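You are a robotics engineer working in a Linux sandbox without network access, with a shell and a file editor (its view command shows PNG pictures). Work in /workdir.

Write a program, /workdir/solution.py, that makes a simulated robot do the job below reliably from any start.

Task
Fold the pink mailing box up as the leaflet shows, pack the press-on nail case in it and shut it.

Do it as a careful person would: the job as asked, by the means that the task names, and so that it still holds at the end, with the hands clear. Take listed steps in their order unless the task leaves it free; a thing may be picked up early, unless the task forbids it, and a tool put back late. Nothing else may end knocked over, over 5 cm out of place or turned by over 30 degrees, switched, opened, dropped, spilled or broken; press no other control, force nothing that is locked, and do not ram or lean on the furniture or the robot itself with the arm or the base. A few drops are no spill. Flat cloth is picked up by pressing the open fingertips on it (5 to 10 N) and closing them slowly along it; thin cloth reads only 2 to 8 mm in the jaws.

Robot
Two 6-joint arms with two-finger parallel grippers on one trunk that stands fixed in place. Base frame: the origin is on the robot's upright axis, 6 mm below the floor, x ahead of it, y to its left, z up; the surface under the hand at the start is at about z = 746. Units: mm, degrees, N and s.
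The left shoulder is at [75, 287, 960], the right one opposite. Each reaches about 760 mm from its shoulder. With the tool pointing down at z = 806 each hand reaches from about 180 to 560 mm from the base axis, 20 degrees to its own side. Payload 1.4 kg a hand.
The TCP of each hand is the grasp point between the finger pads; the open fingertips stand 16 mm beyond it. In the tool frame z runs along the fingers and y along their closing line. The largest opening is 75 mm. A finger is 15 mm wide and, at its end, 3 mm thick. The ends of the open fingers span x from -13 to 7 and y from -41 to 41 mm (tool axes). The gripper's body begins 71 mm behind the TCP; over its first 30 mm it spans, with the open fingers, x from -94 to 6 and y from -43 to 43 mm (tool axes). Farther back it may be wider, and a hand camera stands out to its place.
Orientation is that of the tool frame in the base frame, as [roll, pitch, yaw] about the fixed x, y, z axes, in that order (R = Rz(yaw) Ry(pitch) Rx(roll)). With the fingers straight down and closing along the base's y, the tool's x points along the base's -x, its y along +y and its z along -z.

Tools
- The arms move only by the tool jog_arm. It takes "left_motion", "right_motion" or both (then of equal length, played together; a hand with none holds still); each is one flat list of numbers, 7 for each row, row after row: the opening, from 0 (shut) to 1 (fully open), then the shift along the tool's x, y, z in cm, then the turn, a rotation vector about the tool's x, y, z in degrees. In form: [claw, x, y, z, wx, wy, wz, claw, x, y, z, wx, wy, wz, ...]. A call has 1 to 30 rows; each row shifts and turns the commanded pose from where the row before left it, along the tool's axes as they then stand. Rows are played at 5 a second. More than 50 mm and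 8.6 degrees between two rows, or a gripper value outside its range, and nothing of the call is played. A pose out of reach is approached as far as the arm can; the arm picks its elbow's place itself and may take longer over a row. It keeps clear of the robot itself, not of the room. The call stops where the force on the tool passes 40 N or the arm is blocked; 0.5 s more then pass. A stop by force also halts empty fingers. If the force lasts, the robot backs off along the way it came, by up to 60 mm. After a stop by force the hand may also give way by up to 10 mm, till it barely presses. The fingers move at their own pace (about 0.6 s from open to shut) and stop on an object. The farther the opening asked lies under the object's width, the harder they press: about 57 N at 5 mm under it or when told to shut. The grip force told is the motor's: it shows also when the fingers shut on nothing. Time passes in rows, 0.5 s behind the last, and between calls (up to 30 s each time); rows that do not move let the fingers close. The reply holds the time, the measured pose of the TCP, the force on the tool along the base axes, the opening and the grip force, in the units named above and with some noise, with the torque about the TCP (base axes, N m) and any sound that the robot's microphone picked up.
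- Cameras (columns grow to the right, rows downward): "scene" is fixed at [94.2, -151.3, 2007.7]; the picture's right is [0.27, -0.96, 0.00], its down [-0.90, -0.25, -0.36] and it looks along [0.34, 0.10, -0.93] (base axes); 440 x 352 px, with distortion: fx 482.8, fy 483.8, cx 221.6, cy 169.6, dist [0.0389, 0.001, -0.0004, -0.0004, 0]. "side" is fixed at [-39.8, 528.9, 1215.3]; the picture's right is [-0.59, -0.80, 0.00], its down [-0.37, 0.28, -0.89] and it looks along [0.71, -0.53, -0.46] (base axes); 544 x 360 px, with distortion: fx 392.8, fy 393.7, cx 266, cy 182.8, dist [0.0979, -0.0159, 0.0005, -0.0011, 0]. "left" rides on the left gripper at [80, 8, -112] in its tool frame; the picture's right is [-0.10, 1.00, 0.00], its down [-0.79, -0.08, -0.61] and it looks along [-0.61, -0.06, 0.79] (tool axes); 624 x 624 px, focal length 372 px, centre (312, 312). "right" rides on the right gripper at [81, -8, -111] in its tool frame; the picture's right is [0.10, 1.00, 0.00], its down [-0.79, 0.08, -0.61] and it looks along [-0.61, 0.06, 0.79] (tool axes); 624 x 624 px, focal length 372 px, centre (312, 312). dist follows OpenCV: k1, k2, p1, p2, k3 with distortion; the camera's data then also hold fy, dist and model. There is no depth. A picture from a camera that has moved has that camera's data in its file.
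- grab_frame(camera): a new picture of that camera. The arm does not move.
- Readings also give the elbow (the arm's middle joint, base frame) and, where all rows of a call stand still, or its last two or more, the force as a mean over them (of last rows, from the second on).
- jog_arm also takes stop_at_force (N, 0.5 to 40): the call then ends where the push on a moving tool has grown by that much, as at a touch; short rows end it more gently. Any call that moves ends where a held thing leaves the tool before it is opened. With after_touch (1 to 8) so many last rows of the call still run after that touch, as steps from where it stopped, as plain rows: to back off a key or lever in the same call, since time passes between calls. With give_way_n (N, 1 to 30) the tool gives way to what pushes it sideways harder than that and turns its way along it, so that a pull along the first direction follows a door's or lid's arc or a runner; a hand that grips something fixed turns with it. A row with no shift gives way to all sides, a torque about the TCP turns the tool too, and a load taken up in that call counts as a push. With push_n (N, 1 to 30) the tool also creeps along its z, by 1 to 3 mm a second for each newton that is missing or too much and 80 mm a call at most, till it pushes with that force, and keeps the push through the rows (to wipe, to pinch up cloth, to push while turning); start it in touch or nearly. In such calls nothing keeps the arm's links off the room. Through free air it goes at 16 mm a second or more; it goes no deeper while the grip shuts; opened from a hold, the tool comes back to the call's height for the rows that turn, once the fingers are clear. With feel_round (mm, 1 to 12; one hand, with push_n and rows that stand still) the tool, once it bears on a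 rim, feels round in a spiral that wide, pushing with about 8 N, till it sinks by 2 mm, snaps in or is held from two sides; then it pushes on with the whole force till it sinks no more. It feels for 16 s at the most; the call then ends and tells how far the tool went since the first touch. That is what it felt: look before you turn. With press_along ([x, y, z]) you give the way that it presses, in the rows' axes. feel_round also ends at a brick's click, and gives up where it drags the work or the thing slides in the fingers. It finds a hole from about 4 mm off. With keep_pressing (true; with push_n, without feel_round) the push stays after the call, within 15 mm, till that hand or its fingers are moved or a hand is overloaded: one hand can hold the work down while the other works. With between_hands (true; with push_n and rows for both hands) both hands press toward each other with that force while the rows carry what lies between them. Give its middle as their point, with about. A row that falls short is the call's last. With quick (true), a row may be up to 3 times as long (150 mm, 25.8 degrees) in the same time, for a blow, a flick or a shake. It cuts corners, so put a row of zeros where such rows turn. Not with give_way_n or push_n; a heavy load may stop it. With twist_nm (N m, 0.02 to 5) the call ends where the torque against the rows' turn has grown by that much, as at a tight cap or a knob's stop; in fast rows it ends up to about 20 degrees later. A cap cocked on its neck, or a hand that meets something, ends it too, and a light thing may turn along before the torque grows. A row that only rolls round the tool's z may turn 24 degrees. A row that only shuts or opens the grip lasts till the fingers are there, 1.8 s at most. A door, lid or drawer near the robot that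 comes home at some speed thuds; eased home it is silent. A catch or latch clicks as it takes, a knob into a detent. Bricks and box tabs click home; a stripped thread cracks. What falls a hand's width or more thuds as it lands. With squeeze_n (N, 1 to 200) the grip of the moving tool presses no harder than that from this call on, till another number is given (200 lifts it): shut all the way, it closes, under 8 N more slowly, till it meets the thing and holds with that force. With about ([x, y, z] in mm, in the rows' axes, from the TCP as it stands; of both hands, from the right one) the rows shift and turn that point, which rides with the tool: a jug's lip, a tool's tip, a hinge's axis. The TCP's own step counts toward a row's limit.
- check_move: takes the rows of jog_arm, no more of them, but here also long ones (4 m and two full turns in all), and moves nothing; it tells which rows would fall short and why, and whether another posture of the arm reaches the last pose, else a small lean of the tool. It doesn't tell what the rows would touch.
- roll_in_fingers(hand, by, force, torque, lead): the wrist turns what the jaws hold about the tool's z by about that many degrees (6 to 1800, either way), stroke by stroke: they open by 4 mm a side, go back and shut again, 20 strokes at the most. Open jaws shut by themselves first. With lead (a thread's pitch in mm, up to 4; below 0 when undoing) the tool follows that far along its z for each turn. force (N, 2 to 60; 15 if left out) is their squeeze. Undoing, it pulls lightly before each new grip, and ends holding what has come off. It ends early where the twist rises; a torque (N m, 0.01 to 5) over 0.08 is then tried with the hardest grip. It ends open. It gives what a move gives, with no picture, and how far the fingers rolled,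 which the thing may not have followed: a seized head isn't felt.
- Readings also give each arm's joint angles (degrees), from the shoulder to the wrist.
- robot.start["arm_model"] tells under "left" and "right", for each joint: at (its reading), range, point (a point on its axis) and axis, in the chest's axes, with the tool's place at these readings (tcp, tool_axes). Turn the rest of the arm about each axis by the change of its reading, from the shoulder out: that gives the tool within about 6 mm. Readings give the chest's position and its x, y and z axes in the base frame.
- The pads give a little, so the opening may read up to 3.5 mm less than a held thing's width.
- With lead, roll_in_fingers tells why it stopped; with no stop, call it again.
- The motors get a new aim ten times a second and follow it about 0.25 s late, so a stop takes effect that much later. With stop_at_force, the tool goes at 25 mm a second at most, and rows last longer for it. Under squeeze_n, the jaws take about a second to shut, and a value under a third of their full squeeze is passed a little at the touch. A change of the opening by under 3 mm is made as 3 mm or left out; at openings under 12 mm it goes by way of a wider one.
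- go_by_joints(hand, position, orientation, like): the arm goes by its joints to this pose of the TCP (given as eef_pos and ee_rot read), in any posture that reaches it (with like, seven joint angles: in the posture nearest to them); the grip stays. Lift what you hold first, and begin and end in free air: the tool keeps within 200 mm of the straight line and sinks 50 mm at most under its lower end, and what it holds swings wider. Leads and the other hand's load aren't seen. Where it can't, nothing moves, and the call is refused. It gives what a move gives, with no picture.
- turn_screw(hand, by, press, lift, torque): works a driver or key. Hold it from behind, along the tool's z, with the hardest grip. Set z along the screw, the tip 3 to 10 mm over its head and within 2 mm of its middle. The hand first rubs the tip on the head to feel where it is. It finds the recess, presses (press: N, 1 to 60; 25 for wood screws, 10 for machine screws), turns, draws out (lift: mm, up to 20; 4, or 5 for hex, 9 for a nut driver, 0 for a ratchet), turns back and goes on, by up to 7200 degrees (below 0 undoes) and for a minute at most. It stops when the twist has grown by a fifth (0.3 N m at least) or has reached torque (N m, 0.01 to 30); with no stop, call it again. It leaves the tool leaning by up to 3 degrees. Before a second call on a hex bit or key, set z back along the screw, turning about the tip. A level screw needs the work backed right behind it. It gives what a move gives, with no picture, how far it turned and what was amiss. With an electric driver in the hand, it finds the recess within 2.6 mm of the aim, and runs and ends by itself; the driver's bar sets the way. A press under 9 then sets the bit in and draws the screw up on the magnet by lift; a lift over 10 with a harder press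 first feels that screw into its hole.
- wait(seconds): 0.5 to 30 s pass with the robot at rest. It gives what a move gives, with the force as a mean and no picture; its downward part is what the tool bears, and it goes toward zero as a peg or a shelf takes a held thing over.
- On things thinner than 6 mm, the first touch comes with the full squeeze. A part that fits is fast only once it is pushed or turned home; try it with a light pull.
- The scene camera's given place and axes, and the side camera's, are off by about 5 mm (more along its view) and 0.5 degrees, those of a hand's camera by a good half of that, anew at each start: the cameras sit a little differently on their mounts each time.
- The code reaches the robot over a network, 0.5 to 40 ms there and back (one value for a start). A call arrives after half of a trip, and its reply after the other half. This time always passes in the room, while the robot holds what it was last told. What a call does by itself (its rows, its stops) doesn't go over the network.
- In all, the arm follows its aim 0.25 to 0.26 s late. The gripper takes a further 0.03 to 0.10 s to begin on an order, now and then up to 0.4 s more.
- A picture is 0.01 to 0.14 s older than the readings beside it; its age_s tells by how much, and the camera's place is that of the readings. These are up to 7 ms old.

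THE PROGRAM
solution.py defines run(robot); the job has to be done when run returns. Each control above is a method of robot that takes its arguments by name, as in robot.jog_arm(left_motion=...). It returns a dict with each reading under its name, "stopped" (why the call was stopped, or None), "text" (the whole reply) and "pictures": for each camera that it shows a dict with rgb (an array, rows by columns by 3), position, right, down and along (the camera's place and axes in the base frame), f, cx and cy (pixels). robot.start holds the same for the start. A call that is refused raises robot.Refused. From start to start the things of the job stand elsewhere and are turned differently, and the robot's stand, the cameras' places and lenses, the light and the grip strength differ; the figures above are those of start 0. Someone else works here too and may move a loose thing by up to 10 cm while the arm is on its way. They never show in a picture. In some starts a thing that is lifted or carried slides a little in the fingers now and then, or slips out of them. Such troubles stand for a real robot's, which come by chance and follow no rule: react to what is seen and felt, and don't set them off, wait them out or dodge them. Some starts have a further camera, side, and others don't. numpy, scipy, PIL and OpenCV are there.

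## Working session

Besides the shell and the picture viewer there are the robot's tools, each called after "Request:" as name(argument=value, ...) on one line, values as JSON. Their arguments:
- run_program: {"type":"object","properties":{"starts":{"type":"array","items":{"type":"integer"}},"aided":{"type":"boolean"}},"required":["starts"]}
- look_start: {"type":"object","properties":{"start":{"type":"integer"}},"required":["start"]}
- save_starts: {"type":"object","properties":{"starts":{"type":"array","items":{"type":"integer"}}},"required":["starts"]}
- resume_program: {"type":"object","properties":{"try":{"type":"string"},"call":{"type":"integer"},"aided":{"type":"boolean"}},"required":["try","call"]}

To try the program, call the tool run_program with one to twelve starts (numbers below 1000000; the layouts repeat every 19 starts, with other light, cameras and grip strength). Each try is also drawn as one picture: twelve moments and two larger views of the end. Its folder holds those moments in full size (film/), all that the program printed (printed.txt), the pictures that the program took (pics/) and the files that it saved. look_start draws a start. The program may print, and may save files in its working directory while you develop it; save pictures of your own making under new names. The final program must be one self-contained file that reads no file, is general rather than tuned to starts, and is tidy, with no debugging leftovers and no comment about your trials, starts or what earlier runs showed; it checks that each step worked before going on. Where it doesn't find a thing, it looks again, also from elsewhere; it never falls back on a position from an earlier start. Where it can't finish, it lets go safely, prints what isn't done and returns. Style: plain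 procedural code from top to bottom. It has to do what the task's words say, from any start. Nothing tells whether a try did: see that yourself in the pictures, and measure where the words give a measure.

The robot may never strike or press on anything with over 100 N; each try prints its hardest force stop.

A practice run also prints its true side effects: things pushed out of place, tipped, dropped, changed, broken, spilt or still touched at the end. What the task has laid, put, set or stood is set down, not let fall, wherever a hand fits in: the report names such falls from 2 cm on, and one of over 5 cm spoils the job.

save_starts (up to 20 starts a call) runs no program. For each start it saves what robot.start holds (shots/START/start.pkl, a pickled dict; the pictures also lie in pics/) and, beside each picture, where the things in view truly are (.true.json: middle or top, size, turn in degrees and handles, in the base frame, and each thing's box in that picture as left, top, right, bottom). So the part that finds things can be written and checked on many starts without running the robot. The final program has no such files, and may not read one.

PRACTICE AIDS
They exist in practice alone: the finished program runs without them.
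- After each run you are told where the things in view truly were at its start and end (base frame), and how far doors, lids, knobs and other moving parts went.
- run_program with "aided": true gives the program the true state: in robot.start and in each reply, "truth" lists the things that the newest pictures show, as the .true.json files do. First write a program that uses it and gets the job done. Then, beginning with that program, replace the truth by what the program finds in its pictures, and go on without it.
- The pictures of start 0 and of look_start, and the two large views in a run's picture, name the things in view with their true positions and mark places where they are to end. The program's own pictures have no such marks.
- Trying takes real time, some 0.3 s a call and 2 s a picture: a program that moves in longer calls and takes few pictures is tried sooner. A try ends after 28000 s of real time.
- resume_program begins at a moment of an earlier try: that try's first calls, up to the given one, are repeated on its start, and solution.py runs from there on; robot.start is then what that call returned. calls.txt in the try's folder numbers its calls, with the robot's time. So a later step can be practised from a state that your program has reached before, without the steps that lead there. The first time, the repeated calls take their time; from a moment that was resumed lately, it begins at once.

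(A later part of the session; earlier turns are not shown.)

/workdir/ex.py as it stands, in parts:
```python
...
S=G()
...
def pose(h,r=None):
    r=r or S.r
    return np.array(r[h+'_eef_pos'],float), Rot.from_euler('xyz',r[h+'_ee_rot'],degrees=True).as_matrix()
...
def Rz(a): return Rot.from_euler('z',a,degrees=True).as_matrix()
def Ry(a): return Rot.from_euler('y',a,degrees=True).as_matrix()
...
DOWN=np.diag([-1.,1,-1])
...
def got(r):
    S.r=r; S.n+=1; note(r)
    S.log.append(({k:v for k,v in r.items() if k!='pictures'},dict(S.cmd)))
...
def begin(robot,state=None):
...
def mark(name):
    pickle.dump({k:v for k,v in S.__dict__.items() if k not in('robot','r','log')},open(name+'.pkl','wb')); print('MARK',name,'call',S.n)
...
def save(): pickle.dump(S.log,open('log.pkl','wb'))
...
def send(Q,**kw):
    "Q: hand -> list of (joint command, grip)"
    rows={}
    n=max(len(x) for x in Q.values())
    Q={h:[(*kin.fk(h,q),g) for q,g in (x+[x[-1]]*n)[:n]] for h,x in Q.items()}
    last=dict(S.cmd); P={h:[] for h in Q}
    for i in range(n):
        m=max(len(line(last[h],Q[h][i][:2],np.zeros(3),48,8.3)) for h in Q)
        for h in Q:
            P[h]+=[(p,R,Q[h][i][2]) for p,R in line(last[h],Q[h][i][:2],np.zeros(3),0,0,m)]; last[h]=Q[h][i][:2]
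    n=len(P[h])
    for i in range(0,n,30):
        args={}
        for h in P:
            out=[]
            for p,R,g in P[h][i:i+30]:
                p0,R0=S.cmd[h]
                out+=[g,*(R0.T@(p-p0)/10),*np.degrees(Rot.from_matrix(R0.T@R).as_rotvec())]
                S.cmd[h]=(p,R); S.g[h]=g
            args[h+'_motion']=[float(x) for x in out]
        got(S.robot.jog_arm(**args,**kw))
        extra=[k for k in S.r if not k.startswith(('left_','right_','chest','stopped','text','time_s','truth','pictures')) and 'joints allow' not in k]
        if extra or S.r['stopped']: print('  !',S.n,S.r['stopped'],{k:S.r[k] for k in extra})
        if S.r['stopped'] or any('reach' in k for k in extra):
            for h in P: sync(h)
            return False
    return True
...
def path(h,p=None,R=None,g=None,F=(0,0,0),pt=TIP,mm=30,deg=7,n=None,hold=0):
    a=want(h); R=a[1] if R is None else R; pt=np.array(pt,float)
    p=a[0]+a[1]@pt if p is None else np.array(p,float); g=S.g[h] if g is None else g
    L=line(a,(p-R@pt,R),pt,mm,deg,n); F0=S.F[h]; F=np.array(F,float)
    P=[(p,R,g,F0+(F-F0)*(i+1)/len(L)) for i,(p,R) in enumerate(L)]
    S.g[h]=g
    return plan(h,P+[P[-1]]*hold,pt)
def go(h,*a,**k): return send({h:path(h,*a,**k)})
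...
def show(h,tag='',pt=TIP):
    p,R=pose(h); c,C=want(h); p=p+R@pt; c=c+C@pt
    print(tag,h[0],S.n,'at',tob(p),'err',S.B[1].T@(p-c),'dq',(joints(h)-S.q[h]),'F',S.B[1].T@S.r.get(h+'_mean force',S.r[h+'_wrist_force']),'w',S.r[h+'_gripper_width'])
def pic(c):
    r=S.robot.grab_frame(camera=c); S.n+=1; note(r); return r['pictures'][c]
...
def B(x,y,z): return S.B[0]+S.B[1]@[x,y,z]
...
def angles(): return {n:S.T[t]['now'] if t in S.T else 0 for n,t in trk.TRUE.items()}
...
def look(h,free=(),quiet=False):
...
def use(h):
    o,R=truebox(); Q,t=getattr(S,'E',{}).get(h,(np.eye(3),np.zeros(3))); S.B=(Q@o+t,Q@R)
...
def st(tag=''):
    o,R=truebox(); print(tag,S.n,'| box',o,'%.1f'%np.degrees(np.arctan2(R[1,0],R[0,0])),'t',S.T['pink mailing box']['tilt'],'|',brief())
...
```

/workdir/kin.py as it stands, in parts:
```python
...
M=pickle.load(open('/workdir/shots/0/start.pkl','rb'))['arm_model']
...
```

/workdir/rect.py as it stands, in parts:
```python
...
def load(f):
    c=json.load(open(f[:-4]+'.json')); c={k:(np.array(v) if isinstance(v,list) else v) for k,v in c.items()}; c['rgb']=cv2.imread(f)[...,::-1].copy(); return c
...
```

View /workdir/tmp/a.png

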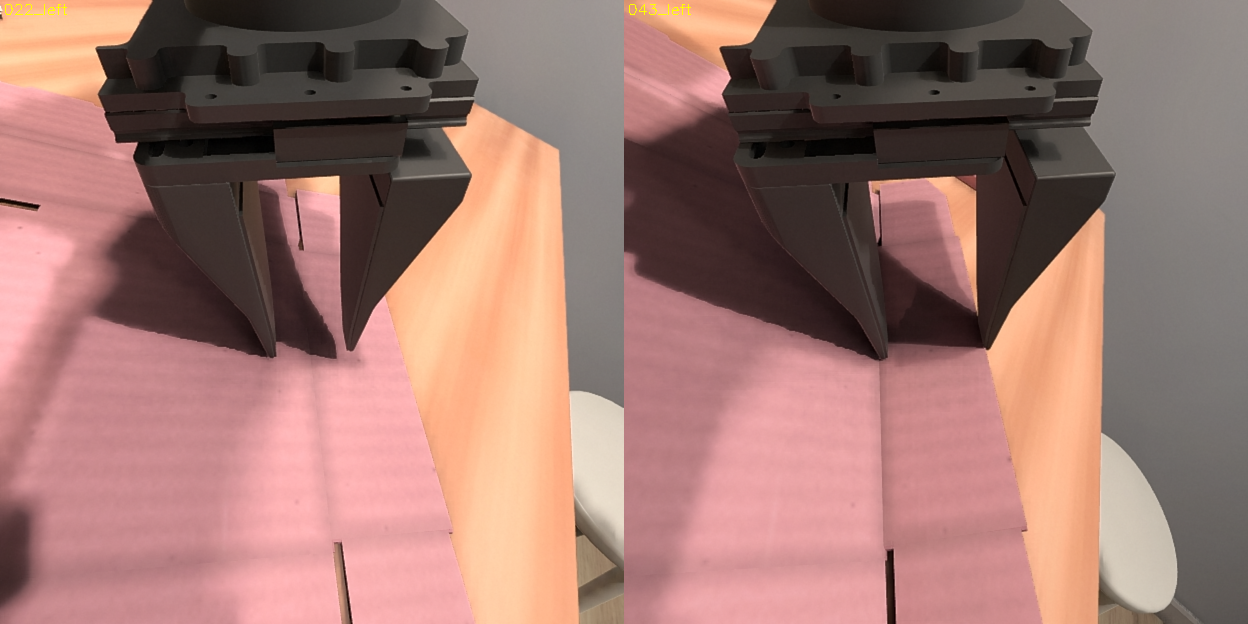

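```bash
cd /workdir; cat > solution.py <<'E'
import sys; sys.path.insert(0,'/workdir')
from ex import *
def run(robot):
    begin(robot); L,Rr=H; pic('scene'); pic(L); use(L); st()
    Rb=lambda a: S.B[1]@Ry(a)@Rz(-90)@DOWN
    w=56.; pt=np.array([0,w/2,16.])
    go(L,B(-83,0,40),Rb(0),w/75,pt=pt); look(L,('sideL',))
    go(L,B(-83,0,3),Rb(0),pt=pt,mm=8,hold=2); F=(0,0,-20)
    go(L,F=F,pt=pt,n=3); 
    send({L:path(L,g=0,F=F,pt=pt,hold=6)},squeeze_n=15); st(S.r['left_gripper_width'])
    w=S.r['left_gripper_width']; pt=np.array([0,w/2,16.]); use(L)
    for a in (15,30,45):
        go(L,B(-84,0,3),Rb(a),F=F,pt=pt,deg=3); show(L,a,pt=pt); st(S.r['left_gripper_width'])
    go(L,g=1,F=(0,0,-3),pt=pt,hold=4);st('open'); pt=np.array([0,37.5,16.])
    go(L,B(-60,0,20),Rb(-15),pt=pt); st('rest'); look(L,('sideL',))
    go(L,B(-62,0,8),Rb(-15),pt=pt); go(L,B(-92,0,12),Rb(-20),g=.3,n=6); st(); 
    send({L:path(L,B(-86.5,0,8),g=0,n=3,hold=4)},squeeze_n=40); st(S.r['left_gripper_width']); pic(L)
    mark('a')
    def hinge(a,r=9): return B(-86.5+r*np.sin(np.radians(a)),0,1.5+r*np.cos(np.radians(a)))
    for a,t in ((0,0),(0,10),(15,0),(30,0),(45,0),(60,0),(60,10)):
        go(L,hinge(a),Rb(a),F=(0,0,-6),deg=4,hold=2); show(L,a); st('bent')
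        if t: got(robot.wait(seconds=t)); st()
        b=angles()['sideL']-90-30
        go(L,hinge(b),Rb(b),deg=4,g=.5,hold=3); st('rest')
        got(robot.wait(seconds=3)); st('rest')
        b=angles()['sideL']-90; use(L)
        go(L,hinge(b),Rb(b),deg=4); go(L,g=0,hold=4)
    pic(L)
    save()
E
```

```text
(no output)
```

Request:
resume_program(try="013_start4", call=41, aided=true)

```text
start 4: the program ran to its end; ended at 204 s after 60 calls; force stops 3, the hardest at 47 N; side effects: nail box left side is still touched; picture: runs/014_start4/film.png
truly, at the start (base frame, mm): pink mailing box middle [437.0, 188.0, 737.0], turned 89.0 degrees; press-on nail case middle [662.0, 37.0, 746.0], turned -99.0 degrees; pink mailing box inside top [435.0, 188.0, 738.0], turned 89.0 degrees; pink mailing box right lid wing middle [259.0, 289.0, 737.0], turned to 0.0 degrees (shut 90.0, open 0.0); pink mailing box right back ear middle [348.0, 297.0, 737.0], turned to 0.0 degrees (shut 90.0, open 0.0); pink mailing box back wall middle [346.0, 190.0, 737.0], turned to -0.0 degrees (shut 90.0, open 0.0); pink mailing box lid middle [260.0, 191.0, 737.0], turned to -0.0 degrees (shut 90.0, open 0.0); pink mailing box lid flap middle [179.0, 192.0, 737.0], turned to 0.0 degrees (shut 90.0, open 0.0); pink mailing box right side middle [438.0, 296.0, 737.0], turned to 0.0 degrees (shut 90.0, open 0.0); pink mailing box left lid wing middle [256.0, 93.0, 737.0], turned to 0.0 degrees (shut 90.0, open 0.0); pink mailing box left back ear middle [345.0, 82.0, 737.0], turned to 0.0 degrees (shut 90.0, open 0.0); pink mailing box left side middle [435.0, 80.0, 737.0], turned to 0.0 degrees (shut 90.0, open 0.0); pink mailing box front wall middle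 [528.0, 187.0, 737.0], turned to -0.0 degrees (shut 90.0, open 0.0); pink mailing box right front ear middle [531.0, 295.0, 737.0], turned to -0.0 degrees (shut 90.0, open 0.0); pink mailing box wall top middle [552.0, 186.0, 737.0], turned to -0.0 degrees (shut 90.0, open 0.0); pink mailing box inner wall middle [577.0, 186.0, 737.0], turned to 0.0 degrees (shut 90.0, open 0.0)
truly, at the end (base frame, mm): pink mailing box middle [441.0, 260.0, 737.0], turned 92.0 degrees; press-on nail case middle [662.0, 37.0, 746.0], turned -99.0 degrees; pink mailing box inside top [440.0, 260.0, 738.0], turned 92.0 degrees; pink mailing box left side middle [444.0, 171.0, 759.0], turned to 82.7 degrees (shut 90.0, open 0.0); pink mailing box left back ear middle [354.0, 164.0, 758.0], turned to -10.4 degrees (shut 90.0, open 0.0); pink mailing box left front ear middle [536.0, 169.0, 758.0], turned to -10.1 degrees (shut 90.0, open 0.0); pink mailing box back wall middle [350.0, 258.0, 737.0], turned to -0.0 degrees (shut 90.0, open 0.0); pink mailing box front wall middle [532.0, 263.0, 737.0], turned to 0.1 degrees (shut 90.0, open 0.0); pink mailing box wall top middle [557.0, 264.0, 737.0], turned to 0.0 degrees (shut 90.0, open 0.0); pink mailing box inner wall middle [581.0, 265.0, 737.0], turned to -0.0 degrees (shut 90.0, open 0.0); pink mailing box left lid wing middle [265.0, 157.0, 737.0], turned to 0.4 degrees (shut 90.0, open 0.0); pink mailing box lid middle [265.0, 255.0, 737.0], turned to -0.0 degrees (shut 90.0, open 0.0); pink mailing box right side middle [438.0, 369.0, 737.0], turned to 0.2 degrees (shut 90.0, open 0.0); pink mailing box right back ear middle [348.0, 366.0, 737.0], turned to 0.1 degrees (shut 90.0, open 0.0); pink mailing box right front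 ear middle [531.0, 371.0, 737.0], turned to 1.1 degrees (shut 90.0, open 0.0); pink mailing box right lid wing middle [259.0, 353.0, 737.0], turned to 0.0 degrees (shut 90.0, open 0.0)
truly, parts that move: pink mailing box right lid wing turns from 90 (shut) to 0 (open) degrees: 0 at the start, 0 to 0 on the way, 0 at the end; pink mailing box right back ear turns from 90 (shut) to 0 (open) degrees: 0 at the start, 0 to 0.1 on the way, 0.1 at the end; pink mailing box back wall turns from 90 (shut) to 0 (open) degrees: -0 at the start, -0.1 to 0.4 on the way, -0 at the end; pink mailing box lid turns from 90 (shut) to 0 (open) degrees: -0 at the start, -0.5 to 0.1 on the way, -0 at the end; pink mailing box lid flap turns from 90 (shut) to 0 (open) degrees: 0 at the start, 0 to 0 on the way, 0 at the end; pink mailing box right side turns from 90 (shut) to 0 (open) degrees: 0 at the start, 0 to 0.3 on the way, 0.2 at the end; pink mailing box left lid wing turns from 90 (shut) to 0 (open) degrees: 0 at the start, 0 to 0.4 on the way, 0.4 at the end; pink mailing box left back ear turns from 90 (shut) to 0 (open) degrees: 0 at the start, -26.6 to 0.7 on the way, -10.4 at the end
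 -0.7 -3.4  2.5  0.3] F [ 0.8 -2.8  8.6] w 2.2
bent 34 | box [452.  234.  735.5] 91.2 t 0 | sideL=104
  ! 35 None {'stops so far': '3, the hardest at 47 N'}
rest 35 | box [441.  249.  735.5] 92.5 t 0 | sideL=56
rest 36 | box [441.  249.  735.5] 92.5 t 0 | sideL=56
  ! 37 None {'stops so far': '3, the hardest at 47 N'}
  ! 38 None {'stops so far': '3, the hardest at 47 N'}
  ! 39 None {'stops so far': '3, the hardest at 47 N'}
30 l 39 at [-75.9   0.7   5.6] err [ 6.1  0.7 -3.7] dq [-0.4  0.2  0.3 -0.   1.2 -0.8] F [0.5 0.  7.1] w 2.2
bent 39 | box [440.  249.  735.5] 91.7 t 0 | sideL=119
  ! 40 None {'stops so far': '3, the hardest at 47 N'}
rest 40 | box [439.  258.  735.5] 92.5 t 0 | sideL=62
rest 41 | box [439.  258.  735.5] 92.5 t 0 | sideL=62
  ! 42 None {'stops so far': '3, the hardest at 47 N'}
  ! 43 None {'stops so far': '3, the hardest at 47 N'}
  ! 44 None {'stops so far': '3, the hardest at 47 N'}
45 l 44 at [-73.9   1.2   3.1] err [ 6.2  1.2 -4.7] dq [-0.4  0.   0.4 -0.2  1.3 -0.9] F [1.5 3.4 7.4] w 2.2
bent 44 | box [439.  257.  735.5] 91.7 t 0 | sideL=135
  ! 45 None {'stops so far': '3, the hardest at 47 N'}
rest 45 | box [438.  261.  735.5] 92.1 t 0 | sideL=70
rest 46 | box [438.  261.  735.5] 92.1 t 0 | sideL=70
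  ! 47 None {'stops so far': '3, the hardest at 47 N'}
  ! 48 None {'stops so far': '3, the hardest at 47 N'}
  ! 49 None {'stops so far': '3, the hardest at 47 N'}
60 l 49 at [-72.6   3.1   0.3] err [ 6.1  3.1 -5.7] dq [ 0.2 -0.7  0.2  0.9  4.  -0.7] F [-1.   4.1  9.3] w 2.9
bent 49 | box [441.  259.  735.5] 91.2 t 0 | sideL=144 fearL=-13 bearL=-13
  ! 50 None {'stops so far': '3, the hardest at 47 N'}
rest 50 | box [440.  262.  735.5] 92.1 t 0 | sideL=80
rest 51 | box [440.  262.  735.5] 92.1 t 0 | sideL=80
  ! 52 None {'stops so far': '3, the hardest at 47 N'}
  ! 53 None {'stops so far': '3, the hardest at 47 N'}
  ! 54 None {'stops so far': '3, the hardest at 47 N'}
60 l 54 at [-72.9   3.7   0.1] err [ 5.8  3.7 -5.9] dq [ 0.1 -0.7  0.2  1.   3.8 -0.9] F [-0.7  4.8  9.5] w 3.1
bent 54 | box [441.  260.  735.5] 91.7 t 0 | sideL=144 fearL=-13 bearL=-13
 55 | box [441.  260.  735.5] 91.7 t 0 | sideL=147 fearL=-26 bearL=-27
  ! 56 None {'stops so far': '3, the hardest at 47 N'}
rest 56 | box [441.  261.  735.5] 91.7 t 0 | sideL=83 fearL=-10 bearL=-10
rest 57 | box [441.  261.  735.5] 91.7 t 0 | sideL=83 fearL=-10 bearL=-10
  ! 58 None {'stops so far': '3, the hardest at 47 N'}
  ! 59 None {'stops so far': '3, the hardest at 47 N'}
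```

```bash
cd /workdir; cat runs/014*/printed.txt | cut -c1-190| head -30
```

```text
 4 | box [437.  191.  735.5] 89.6 t 0 | sideL=15
look l 6 x [ 1.6 -6.4  0.6  0.1 -1.6 -0.4  1. ] sd [0.8 0.5 0.8 0.3 0.4 0.1 2.6] n 143 frac 0.76 tip [-104.3    3.5   40. ]
47.1 9 | box [437.  191.  735.5] 89.2 t 0 | sideL=15
15 l 10 at [-80.4  -0.9  -0.7] err [ 3.6 -0.9 -3.7] dq [-0.1  0.1  0.6 -0.9  1.   0.1] F [-1.9 -3.1 18.8] w 39.2
39.2 10 | box [437.  194.  735.5] 89.6 t 0 | sideL=29
30 l 11 at [-78.3  -0.8  -2.3] err [ 5.7 -0.8 -5.3] dq [ 0.1 -0.   0.7 -0.9  2.4  0.2] F [-1.  -2.7 17.7] w 38.9
38.9 11 | box [437.  194.  735.5] 89.6 t 0 | sideL=43
45 l 12 at [-77.6   0.7  -5.3] err [ 6.4  0.7 -8.3] dq [-0.   0.3  0.4 -0.3  2.2 -0.6] F [ 0.2 -1.3 21.1] w 38.7
38.7 12 | box [437.  194.  735.5] 89.6 t 0 | sideL=58
open 13 | box [437.  194.  735.5] 89.6 t 0 | sideL=25
rest 14 | box [435.  199.  735.5] 90.8 t 0 | sideL=25
look l 15 x [-3.2 -0.2  1.2 -0.2 -0.3 -0.6  1.2] sd [0.7 0.7 1.8 0.3 0.7 0.1 1.8] n 141 frac 0.60 tip [-104.8   -1.     9.9]
 17 | box [434.  209.  735.5] 91.2 t 0 | sideL=25
2.2 18 | box [437.  219.  735.5] 90.4 t 0 | sideL=66
MARK a call 19
0 l 20 at [-71.2  -1.   22.5] err [15.3 -1.  12. ] dq [-0.3 -1.5 -0.2  2.8  3.8 -0.4] F [ 0.5 -1.1 11.7] w 2.2
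bent 20 | box [437.  218.  735.5] 90.8 t 0 | sideL=85
  unreachable left [436.1  91.6 759.2] [ 36.3  87.7  17.3  88.  118.9  42.3] 11.723439899053284
  unreachable left [436.1  91.6 759.2] [ 36.3  95.    2.   88.  118.9  42.2] 31.455398812447807
  unreachable left [436.1  91.6 759.2] [ 36.3  88.2  16.3  88.  118.9  42.3] 10.429515340661215
  unreachable left [436.1  91.6 759.2] [ 36.3  92.    8.3  88.  118.9  42.2] 21.726502865873538
  ! 21 stopped in row 3 (left hand): the force on the tool passed its limit at 40 N (the readings are from after the stop); the commanded pose is now the measured one {'stops so far': '1, th
rest 22 | box [437.  228.  735.5] 92.1 t 0 | sideL=41
rest 23 | box [437.  228.  735.5] 92.1 t 0 | sideL=41
  unreachable left [438.5 115.5 755.8] [ 34.2  88.   17.6  88.  120.8  41.8] 58.081964317020045
  unreachable left [439.3 115.7 755.7] [ 34.8  95.3   5.2  88.  123.2  44.2] 24.176951693196614
  unreachable left [440.1 115.9 755.6] [ 35.4  95.7   5.2  88.  125.6  46.7] 51.418893961509646
  unreachable left [441.  116.2 755.4] [ 36.   96.2   5.2  88.  127.8  49.3] 69.7812431645673
  ! 24 stopped in row 10 (left hand): the force on the tool passed its limit at 47 N (the readings are from after the stop); the commanded pose is now the measured one {'stops so far': '2, t
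  ! 26 None {'stops so far': '2, the hardest at 47 N'}
```

```bash
cd /workdir; grep -E "^(bent|rest| [0-9]+ \|)" runs/014*/printed.txt | cut -c1-100; sed -i "s/and 'joints allow' not in k\]/and 'joints allow' not in k and 'stops so far' not in k]/" ex.py
```

```text
 4 | box [437.  191.  735.5] 89.6 t 0 | sideL=15
rest 14 | box [435.  199.  735.5] 90.8 t 0 | sideL=25
 17 | box [434.  209.  735.5] 91.2 t 0 | sideL=25
bent 20 | box [437.  218.  735.5] 90.8 t 0 | sideL=85
rest 22 | box [437.  228.  735.5] 92.1 t 0 | sideL=41
rest 23 | box [437.  228.  735.5] 92.1 t 0 | sideL=41
bent 27 | box [446.  219.  735.5] 90.8 t 0 | sideL=91
 28 | box [446.  219.  735.5] 90.8 t 0 | sideL=91
rest 30 | box [442.  234.  735.5] 91.7 t 0 | sideL=53
rest 31 | box [442.  234.  735.5] 91.7 t 0 | sideL=53
bent 34 | box [452.  234.  735.5] 91.2 t 0 | sideL=104
rest 35 | box [441.  249.  735.5] 92.5 t 0 | sideL=56
rest 36 | box [441.  249.  735.5] 92.5 t 0 | sideL=56
bent 39 | box [440.  249.  735.5] 91.7 t 0 | sideL=119
rest 40 | box [439.  258.  735.5] 92.5 t 0 | sideL=62
rest 41 | box [439.  258.  735.5] 92.5 t 0 | sideL=62
bent 44 | box [439.  257.  735.5] 91.7 t 0 | sideL=135
rest 45 | box [438.  261.  735.5] 92.1 t 0 | sideL=70
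rest 46 | box [438.  261.  735.5] 92.1 t 0 | sideL=70
bent 49 | box [441.  259.  735.5] 91.2 t 0 | sideL=144 fearL=-13 bearL=-13
rest 50 | box [440.  262.  735.5] 92.1 t 0 | sideL=80
rest 51 | box [440.  262.  735.5] 92.1 t 0 | sideL=80
bent 54 | box [441.  260.  735.5] 91.7 t 0 | sideL=144 fearL=-13 bearL=-13
 55 | box [441.  260.  735.5] 91.7 t 0 | sideL=147 fearL=-26 bearL=-27
rest 56 | box [441.  261.  735.5] 91.7 t 0 | sideL=83 fearL=-10 bearL=-10
rest 57 | box [441.  261.  735.5] 91.7 t 0 | sideL=83 fearL=-10 bearL=-10
```

```bash
cd /workdir; cat > t3.py <<'E'
import pickle,numpy as np,sys
from ex import *
np.set_printoptions(precision=2,suppress=True)
for run in ('013_start4','014_start4'):
  log=pickle.load(open(f'runs/{run}/log.pkl','rb'))
  for r,c in log:
    T={t['name']:t for t in r.get('truth',[])}
    s=T.get('pink mailing box left side')
    if not s or r['left_gripper_force']<5: continue
    p,R=pose('left',r); F=np.array(r.get('left_mean force',r['left_wrist_force'])); M=np.array(r['left_torque'])
    b=np.array(T['pink mailing box']['centre']); hp=np.array(s['pivot']); ax=np.array(s['axis'])
    Mh=M+np.cross((p-hp)/1000,F)
    print(r['time_s'],s['now'],'F',F,'M',M,'Mhinge %.2f'%(Mh@ax),r['left_gripper_width'])
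E
python3 t3.py
```

```text
12.2 0.0 F [ 0.53  1.39 26.29] M [ 0.66  0.04 -0.05] Mhinge -0.06 61.4
13.1 3.4 F [ 2.3 -0.6 21.8] M [0.82 0.06 0.03] Mhinge -0.41 61.2
14.0 10.0 F [ 2.2 -0.9 23.2] M [0.87 0.11 0.06] Mhinge -0.49 60.7
15.1 17.1 F [ 2.2 -1.6 22.1] M [0.84 0.13 0.08] Mhinge -0.54 60.3
32.7 6.5 F [-0.38  1.15 29.17] M [ 0.84  0.07 -0.02] Mhinge -0.14 59.4
33.4 10.0 F [ 2.1 -0.8 26.3] M [0.93 0.05 0.  ] Mhinge -0.43 59.2
35.1 16.6 F [ 0.5  0.3 25.9] M [ 0.73  0.04 -0.01] Mhinge -0.12 45.8
36.0 15.5 F [ 1.9 -1.2 23.7] M [ 0.58  0.13 -0.02] Mhinge -0.05 39.6
36.9 20.4 F [ 2.  -2.  24.3] M [ 0.58  0.09 -0.03] Mhinge -0.12 39.6
37.9 25.1 F [ 2.7 -2.6 22.5] M [0.57 0.08 0.06] Mhinge -0.22 39.6
39.3 29.9 F [ 2.1 -1.5 24.2] M [0.47 0.11 0.13] Mhinge -0.13 38.3
40.2 34.1 F [ 2.7 -4.6 22.7] M [0.43 0.13 0.08] Mhinge -0.24 38.3
41.2 38.8 F [ 2.8 -4.4 21.4] M [0.31 0.09 0.22] Mhinge -0.19 38.3
64.1 14.7 F [ 0.59  0.12 21.58] M [ 0.61  0.04 -0.07] Mhinge -0.01 47.1
66.5 28.9 F [ 2.5 -2.  18.9] M [ 0.46  0.05 -0.09] Mhinge -0.09 39.2
68.0 43.0 F [ 2.2 -1.1 17.8] M [0.44 0.16 0.08] Mhinge -0.21 38.9
69.5 58.5 F [ 0.7  0.1 21.1] M [ 0.31 -0.12 -0.02] Mhinge -0.17 38.7
78.9 65.9 F [ 1.66 -1.43  3.09] M [ 0.2  -0.19  0.01] Mhinge -0.18 2.2
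80.9 84.6 F [ 0.7   0.55 11.74] M [ 0.28 -0.23  0.06] Mhinge -0.12 2.2
92.2 56.6 F [ 1.97 -1.61  2.32] M [ 0.12 -0.09 -0.05] Mhinge -0.11 2.2
94.7 90.8 F [ 2.03 -1.92  9.49] M [ 0.1  -0.27  0.01] Mhinge -0.14 2.2
105.2 90.8 F [ 1.53 -1.56 10.03] M [ 0.1  -0.12 -0.03] Mhinge -0.13 2.2
115.8 53.5 F [-2.24  1.67  7.22] M [ 0.05 -0.22 -0.05] Mhinge 0.24 2.2
119.3 103.9 F [2.55 0.86 8.72] M [ 0.11 -0.22  0.16] Mhinge -0.11 2.2
130.0 55.3 F [-1.2   1.1   0.43] M [-0.01  0.05  0.  ] Mhinge 0.04 2.2
134.3 119.3 F [-0.26  0.55  7.1 ] M [ 0.08 -0.09 -0.01] Mhinge -0.15 2.2
145.2 61.8 F [-1.31  1.24  0.28] M [-0.02  0.01 -0.04] Mhinge 0.06 2.2
149.9 134.8 F [-3.69  1.44  7.29] M [ 0.02 -0.12  0.06] Mhinge -0.12 2.2
161.1 69.5 F [-1.46  0.83  0.2 ] M [0.03 0.03 0.03] Mhinge -0.01 2.2
166.0 144.0 F [-4.38 -1.03  9.16] M [ 0.65  0.01 -0.15] Mhinge -0.86 2.9
177.7 79.4 F [-1.66  0.89  0.42] M [-0.01  0.    0.01] Mhinge 0.04 2.2
182.2 144.1 F [-5.12 -0.75  9.37] M [ 0.63 -0.03 -0.1 ] Mhinge -0.85 3.1
192.8 147.2 F [-2.44  0.22  7.07] M [ 0.24 -0.01 -0.07] Mhinge -0.40 2.4
204.1 82.7 F [-0.62  0.41  0.18] M [ 0.   -0.03  0.  ] Mhinge 0.01 2.2
```

```bash
cd /workdir; python3 kin.py | tail -30; python3 -c "
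import kin;print(kin.LO,kin.HI); print(kin.M['left'].keys(), kin.M['left']['range'])"
```

```text
 [ 0.  1. -0.]
 [-1.  0.  0.]]
[[  60.    300.    919.1 ]
 [  80.    299.92  960.  ]
 [  79.99  299.96 1224.05]
 [ 324.96  299.98 1283.98]
 [ 398.94  299.97 1323.52]
 [ 434.26  300.03 1284.01]]
[[ 0.  0. -1.]
 [ 0.  1.  0.]
 [ 0.  1.  0.]
 [ 0.  1. -0.]
 [-0.  0.  1.]
 [-1.  0. -0.]]
[ 565.3  -300.02 1239.95]
[[-0. -0.  1.]
 [ 0.  1.  0.]
 [-1.  0. -0.]]
[[  60.   -300.    919.1 ]
 [  79.99 -299.94  960.  ]
 [  79.99 -300.   1223.95]
 [ 324.98 -299.99 1283.95]
 [ 398.96 -300.01 1323.53]
 [ 434.28 -300.04 1284.  ]]
[[ 0.  0.  1.]
 [-0.  1.  0.]
 [-0.  1.  0.]
 [-0.  1. -0.]
 [ 0.  0. -1.]
 [ 1.  0. -0.]]
[-148.  -88.    2.  -88.    2. -118.] [173. 118. 175.  88. 178. 118.]
dict_keys(['at', 'range', 'point', 'axis', 'slides', 'tcp', 'tool_axes']) [[-148.0, 173.0], [-88.0, 118.0], [0.0, 0.0], [2.0, 175.0], [-88.0, 88.0], [2.0, 178.0], [-118.0, 118.0]]
```

View /workdir/tmp/all.png

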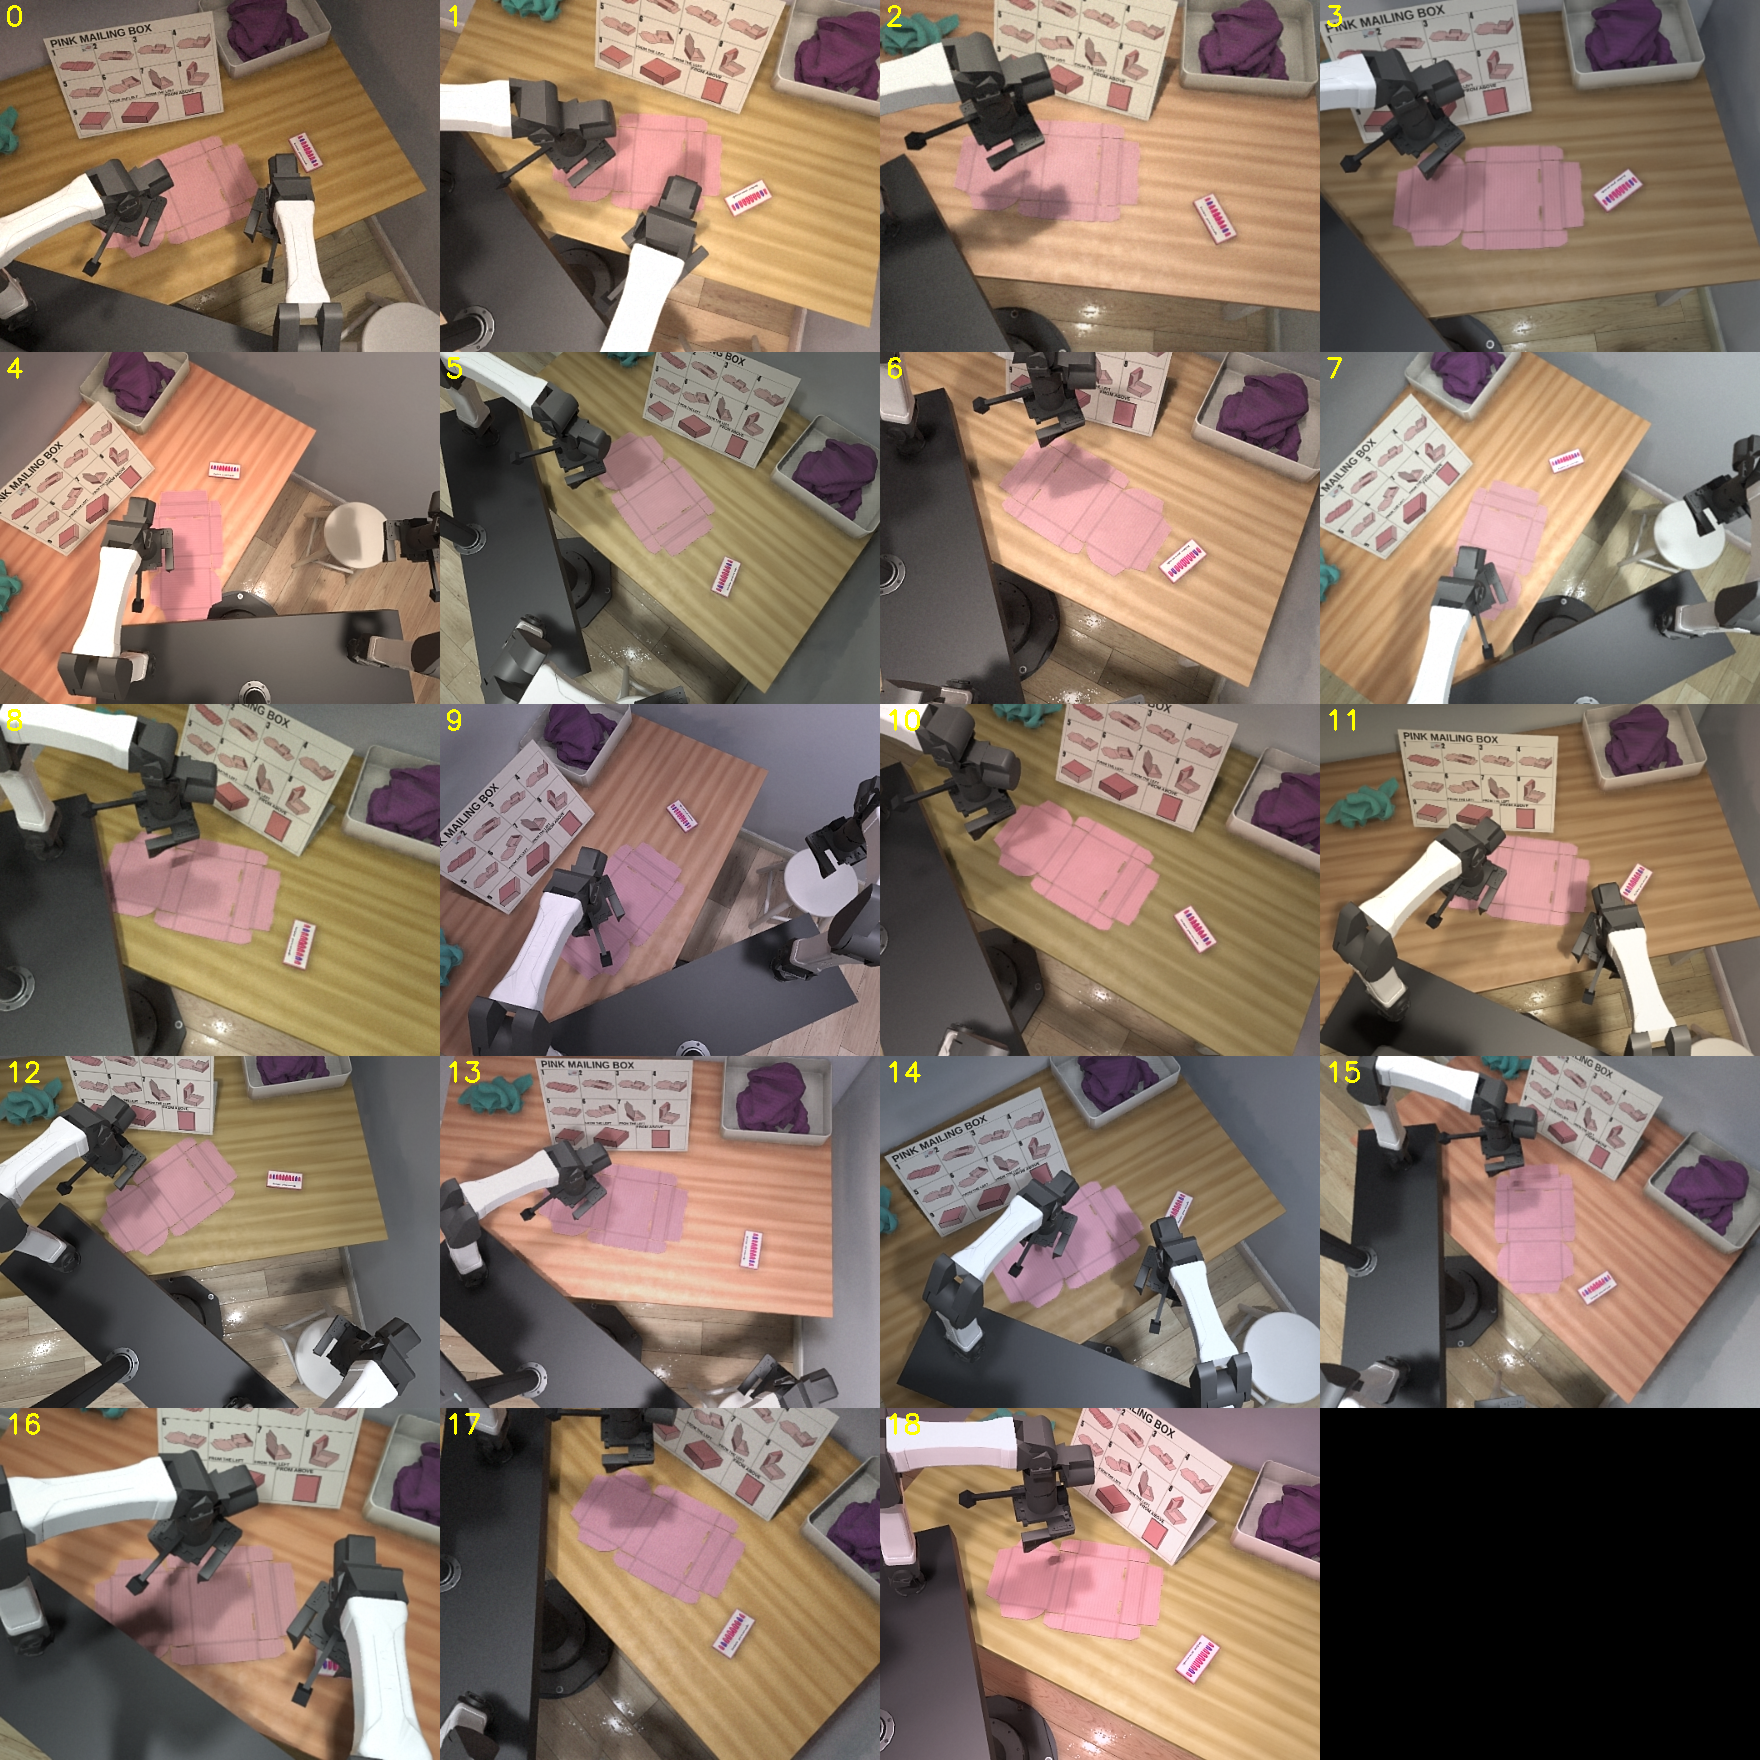

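```bash
cd /workdir; cat > ak.py <<'E'
import numpy as np
from scipy.spatial.transform import Rotation as Rot
SIGN={'left':1,'right':-1}
LO=np.array([-148,-88,2,-88,2,-118.]); HI=np.array([173,118,175,88,178,118.])
R0=np.array([[0,0,1],[0,1,0],[-1,0,0.]]); WR=np.array([-44,0,-166.3])
def turn(axis,deg):
    c,s=np.cos(np.radians(deg)),np.sin(np.radians(deg)); i,j=(axis+1)%3,(axis+2)%3
    R=np.eye(3); R[i,i]=R[j,j]=c; R[i,j]=-s; R[j,i]=s; return R
Rx=lambda a:turn(0,a); Ry=lambda a:turn(1,a); Rz=lambda a:turn(2,a)
def chain(h,q):
    s=SIGN[h]; A=Rz(-s*q[0]); p1=np.array([60,300*s,960.]); p2=p1+A@[20,0,0]
    p3=p2+A@Ry(q[1])@[0,0,264]; p4=p3+A@Ry(q[1]+q[2]-90)@[245,0,60]
    Bm=A@Ry(q[1]+q[2]+q[3]-90); p5=p4+Bm@[74,0,0]; R=Bm@Rz(s*(q[4]-90))@Rx(-s*q[5])@R0
    return p5-R@WR,R,np.array([p1,p2,p3,p4,p5,p5]),np.array([[0,0,-s],A[:,1],A[:,1],A[:,1],s*Bm[:,2],-s*R[:,2]])
def ik(h,p,R):
    "joints and margin (degrees; below 0 = out of reach)"
    s=SIGN[h]; W=p+R@WR-[60,300*s,960]; az=np.degrees(np.arctan2(W[1],W[0])); M=Rz(-az)@R@R0.T
    b=np.arctan2(-M[2,0],M[0,0]); g=np.arcsin(np.clip(M[1,0],-1,1)); d=np.arctan2(-M[1,2],M[1,1])
    r=np.hypot(W[0],W[1])-20-74*np.cos(b); z=W[2]+74*np.sin(b); D=np.hypot(r,z); L1,L2=264,252.24
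    e=np.degrees(np.arccos(np.clip((D*D-L1*L1-L2*L2)/(2*L1*L2),-1,1)))
    q2=np.degrees(np.arctan2(r,z)-np.arctan2(L2*np.sin(np.radians(e)),L1+L2*np.cos(np.radians(e)))); q3=e+13.76
    q=np.array([-s*az,q2,q3,np.degrees(b)+90-q2-q3,90+s*np.degrees(g),-s*np.degrees(d)])
    return q,min((q-LO).min(),(HI-q).min(),(L1+L2-D)/2)
if __name__=='__main__':
    import kin
    rng=np.random.default_rng(0)
    for h in SIGN:
        for i in range(3):
            q=np.array([20,40,70,50,90,0])+rng.uniform(-30,30,6); p,R=kin.fk(h,q); P,Q,a,b=chain(h,q)
            print(np.abs(p-P).max().round(2),np.abs(R-Q).max().round(4),(ik(h,P,Q)[0]-q).round(3),np.abs(kin.fk(h,q,True)[3]-b).max().round(3))
E
python3 ak.py
cat > scan.py <<'E'
from ak import *
DOWN=np.diag([-1.,1,-1])
def lean(out,a,fan,flip):
    "tool pointing toward heading out by a, closing along that heading"
    return Rz(out)@Ry(-a)@Rx(fan)@Rz(90*flip)@DOWN
def best(p,out,leans,fans=(0,10,-10,20,-20),hands=SIGN,need=5):
    r=[]
    for fan in fans:
        for h in hands:
            for flip in (1,-1):
                m=min(ik(h,p-lean(out,a,fan,flip)@[0,0,16],lean(out,a,fan,flip))[1] for a in leans)
                r.append((min(m,need)-abs(fan)/100+m/1000,m,h[0],fan,flip))
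    return max(r)[1:]
LAY=[(484,27,38.4),(491,52,46.3),(470,251,53.2),(477,88,47.6),(437,188,89.1),(499,-32,16.9),(379,116,-141.7),(517,9,48),(404,152,61.1),(426,-8,30.1),(484,-33,30.3),(525,154,15.9),(442,228,76.3),(491,120,29.7),(461,160,52.7),(448,145,174.3),(347,76,40.4),(476,105,58.9),(474,229,64.3)]
f=lambda b:'%4.0f %s fan%3d fl%2d'%b
if __name__=='__main__':
    for i,(x,y,t) in enumerate(LAY):
        o=np.array([x,y,735.])
        print(i,*[f(best(o+Rz(t)@[s*86.5,0,0],t+(0 if s>0 else 180),(-5,20,45),fans=(0,10,-10,20,-20,30,-30)))+' |' for s in (-1,1)])
    for t in (30,45,60,75,90):
      for x,y in ((380,0),(430,0),(380,60),(430,60),(330,0)):
        o=np.array([x,y,735.])
        print(t,x,y,*[f(best(o+Rz(t)@[*p,0],t+d,(-5,20,48)))+' |' for p,d in (((-86.5,0),180),((86.5,0),0),((0,-119),-90),((-82,190),180),((82,190),0),((0,240),90))])
E
python3 scan.py
```

```text
0.05 0.0001 [ 0.    -0.    -0.001  0.001  0.     0.   ] 0.0
0.05 0.0001 [ 0.    -0.    -0.001  0.001  0.     0.   ] 0.0
0.06 0.0001 [ 0.    -0.    -0.001  0.001  0.     0.   ] 0.0
0.04 0.0001 [-0.    -0.    -0.001  0.001  0.     0.   ] 0.0
0.05 0.0001 [ 0.    -0.    -0.001  0.001  0.     0.   ] 0.0
0.06 0.0001 [ 0.    -0.    -0.001  0.001  0.     0.   ] 0.0
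0   19 l fan 20 fl 1 |   13 l fan-20 fl-1 |
1   28 l fan 20 fl 1 |   22 l fan-20 fl-1 |
2    7 l fan  0 fl 1 |   12 l fan  0 fl-1 |
3   17 l fan 10 fl 1 |   14 l fan-10 fl-1 |
4   31 l fan  0 fl 1 |   26 l fan  0 fl-1 |
5   -3 l fan 30 fl 1 |  -10 l fan-30 fl-1 |
6   38 l fan  0 fl-1 |   26 l fan  0 fl 1 |
7   11 l fan 20 fl 1 |   26 l fan-30 fl-1 |
8   41 l fan  0 fl 1 |   42 l fan  0 fl-1 |
9    8 l fan 10 fl 1 |    5 l fan-10 fl-1 |
10   23 l fan 30 fl 1 |   13 l fan-30 fl-1 |
11    1 l fan 30 fl-1 |    8 l fan-30 fl 1 |
12   42 l fan  0 fl 1 |   40 l fan  0 fl-1 |
13   16 l fan 20 fl 1 |   13 l fan-20 fl-1 |
14   15 l fan  0 fl 1 |   14 l fan  0 fl-1 |
15   10 l fan  0 fl 1 |    6 l fan 30 fl-1 |
16   37 l fan  0 fl 1 |   42 l fan  0 fl-1 |
17    7 l fan  0 fl 1 |    5 l fan  0 fl-1 |
18   19 l fan  0 fl 1 |   17 l fan  0 fl-1 |
30 380 0    6 l fan  0 fl 1 |    7 l fan  0 fl-1 |   15 r fan  0 fl 1 |   36 l fan  0 fl 1 |   38 l fan  0 fl-1 |   16 l fan  0 fl-1 |
30 430 0   27 l fan 20 fl 1 |    5 l fan-10 fl-1 |   24 r fan 10 fl 1 |   25 l fan  0 fl 1 |   44 l fan  0 fl-1 |    8 l fan  0 fl-1 |
30 380 60   13 l fan  0 fl 1 |   23 l fan  0 fl-1 |    7 l fan  0 fl-1 |   29 l fan  0 fl 1 |   26 l fan  0 fl-1 |   24 l fan  0 fl-1 |
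30 430 60   16 l fan 10 fl 1 |   18 l fan-10 fl-1 |   24 r fan 20 fl 1 |   23 l fan  0 fl 1 |   35 l fan  0 fl-1 |   17 l fan  0 fl-1 |
30 330 0   25 l fan  0 fl 1 |   28 l fan  0 fl-1 |   25 r fan  0 fl 1 |   34 l fan  0 fl 1 |   32 l fan  0 fl-1 |   19 l fan  0 fl-1 |
45 380 0   19 l fan  0 fl 1 |   19 l fan  0 fl-1 |   14 r fan  0 fl 1 |   42 l fan  0 fl 1 |   41 l fan  0 fl-1 |   17 l fan  0 fl 1 |
45 430 0   21 l fan 10 fl 1 |   18 l fan-10 fl-1 |   13 r fan 10 fl 1 |   43 l fan  0 fl 1 |   40 l fan  0 fl-1 |   10 l fan  0 fl 1 |
45 380 60   31 l fan  0 fl 1 |   33 l fan  0 fl-1 |   21 r fan 10 fl 1 |   36 l fan  0 fl 1 |   34 l fan  0 fl-1 |   15 l fan  0 fl-1 |
45 430 60    9 l fan  0 fl 1 |   10 l fan  0 fl-1 |   21 r fan 20 fl 1 |   42 l fan  0 fl 1 |   41 l fan  0 fl-1 |   16 l fan  0 fl-1 |
45 330 0   35 l fan  0 fl 1 |   35 l fan  0 fl-1 |   36 r fan  0 fl 1 |   36 l fan  0 fl 1 |   36 l fan  0 fl-1 |   12 l fan  0 fl 1 |
60 380 0   10 l fan  0 fl 1 |    9 l fan  0 fl-1 |   19 r fan 10 fl 1 |   40 l fan  0 fl 1 |   41 l fan  0 fl-1 |   26 r fan  0 fl-1 |
60 430 0   16 l fan 10 fl 1 |   17 l fan-10 fl-1 |   15 r fan 20 fl 1 |   40 l fan  0 fl 1 |   42 l fan  0 fl-1 |   16 r fan  0 fl-1 |
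60 380 60   34 l fan  0 fl 1 |   32 l fan  0 fl-1 |   24 r fan 20 fl 1 |   35 l fan  0 fl 1 |   36 l fan  0 fl-1 |   14 l fan  0 fl 1 |
60 430 60   17 l fan  0 fl 1 |   17 l fan  0 fl-1 |    2 r fan 20 fl 1 |   40 l fan  0 fl 1 |   42 l fan  0 fl-1 |   17 l fan  0 fl-1 |
60 330 0   24 l fan  0 fl 1 |   18 l fan  0 fl-1 |   21 r fan  0 fl 1 |   29 l fan  0 fl 1 |   32 l fan  0 fl-1 |   31 r fan  0 fl-1 |
75 380 0   18 l fan 10 fl 1 |   15 l fan-10 fl-1 |   20 r fan 20 fl 1 |   34 l fan  0 fl 1 |   28 r fan  0 fl 1 |   31 r fan  0 fl-1 |
75 430 0   22 l fan 20 fl 1 |   23 l fan-20 fl-1 |   -2 r fan 20 fl 1 |   45 l fan  0 fl 1 |   22 r fan  0 fl 1 |   17 r fan  0 fl-1 |
75 380 60   23 l fan  0 fl 1 |   15 l fan  0 fl-1 |    6 l fan  0 fl 1 |   26 l fan  0 fl 1 |   30 l fan  0 fl-1 |   24 l fan  0 fl 1 |
75 430 60    6 l fan  0 fl 1 |   25 l fan-10 fl-1 |  -11 l fan-20 fl 1 |   38 l fan  0 fl 1 |   34 l fan  0 fl-1 |   16 l fan  0 fl 1 |
75 330 0   15 l fan  0 fl 1 |    9 r fan  0 fl 1 |    9 r fan  0 fl 1 |   26 l fan  0 fl 1 |   34 r fan  0 fl 1 |   41 r fan  0 fl-1 |
90 380 0    8 l fan 10 fl 1 |    8 r fan-10 fl-1 |    5 r fan 20 fl 1 |   36 l fan  0 fl 1 |   36 r fan  0 fl-1 |   22 r fan  0 fl-1 |
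90 430 0    7 l fan 20 fl 1 |    7 r fan-20 fl-1 |    0 r fan 20 fl-1 |   35 l fan  0 fl 1 |   35 r fan  0 fl-1 |   11 r fan  0 fl-1 |
90 380 60   16 l fan  0 fl 1 |   16 l fan-10 fl-1 |    8 l fan-10 fl-1 |   25 l fan  0 fl 1 |   20 l fan  0 fl-1 |   28 l fan  0 fl 1 |
90 430 60   14 l fan 10 fl 1 |    8 l fan-10 fl-1 |    8 l fan-20 fl 1 |   35 l fan  0 fl 1 |   17 l fan  0 fl-1 |   18 l fan  0 fl 1 |
90 330 0   10 l fan  0 fl 1 |   10 r fan  0 fl-1 |   13 r fan 10 fl 1 |   29 l fan  0 fl 1 |   29 r fan  0 fl-1 |   32 r fan  0 fl-1 |
```

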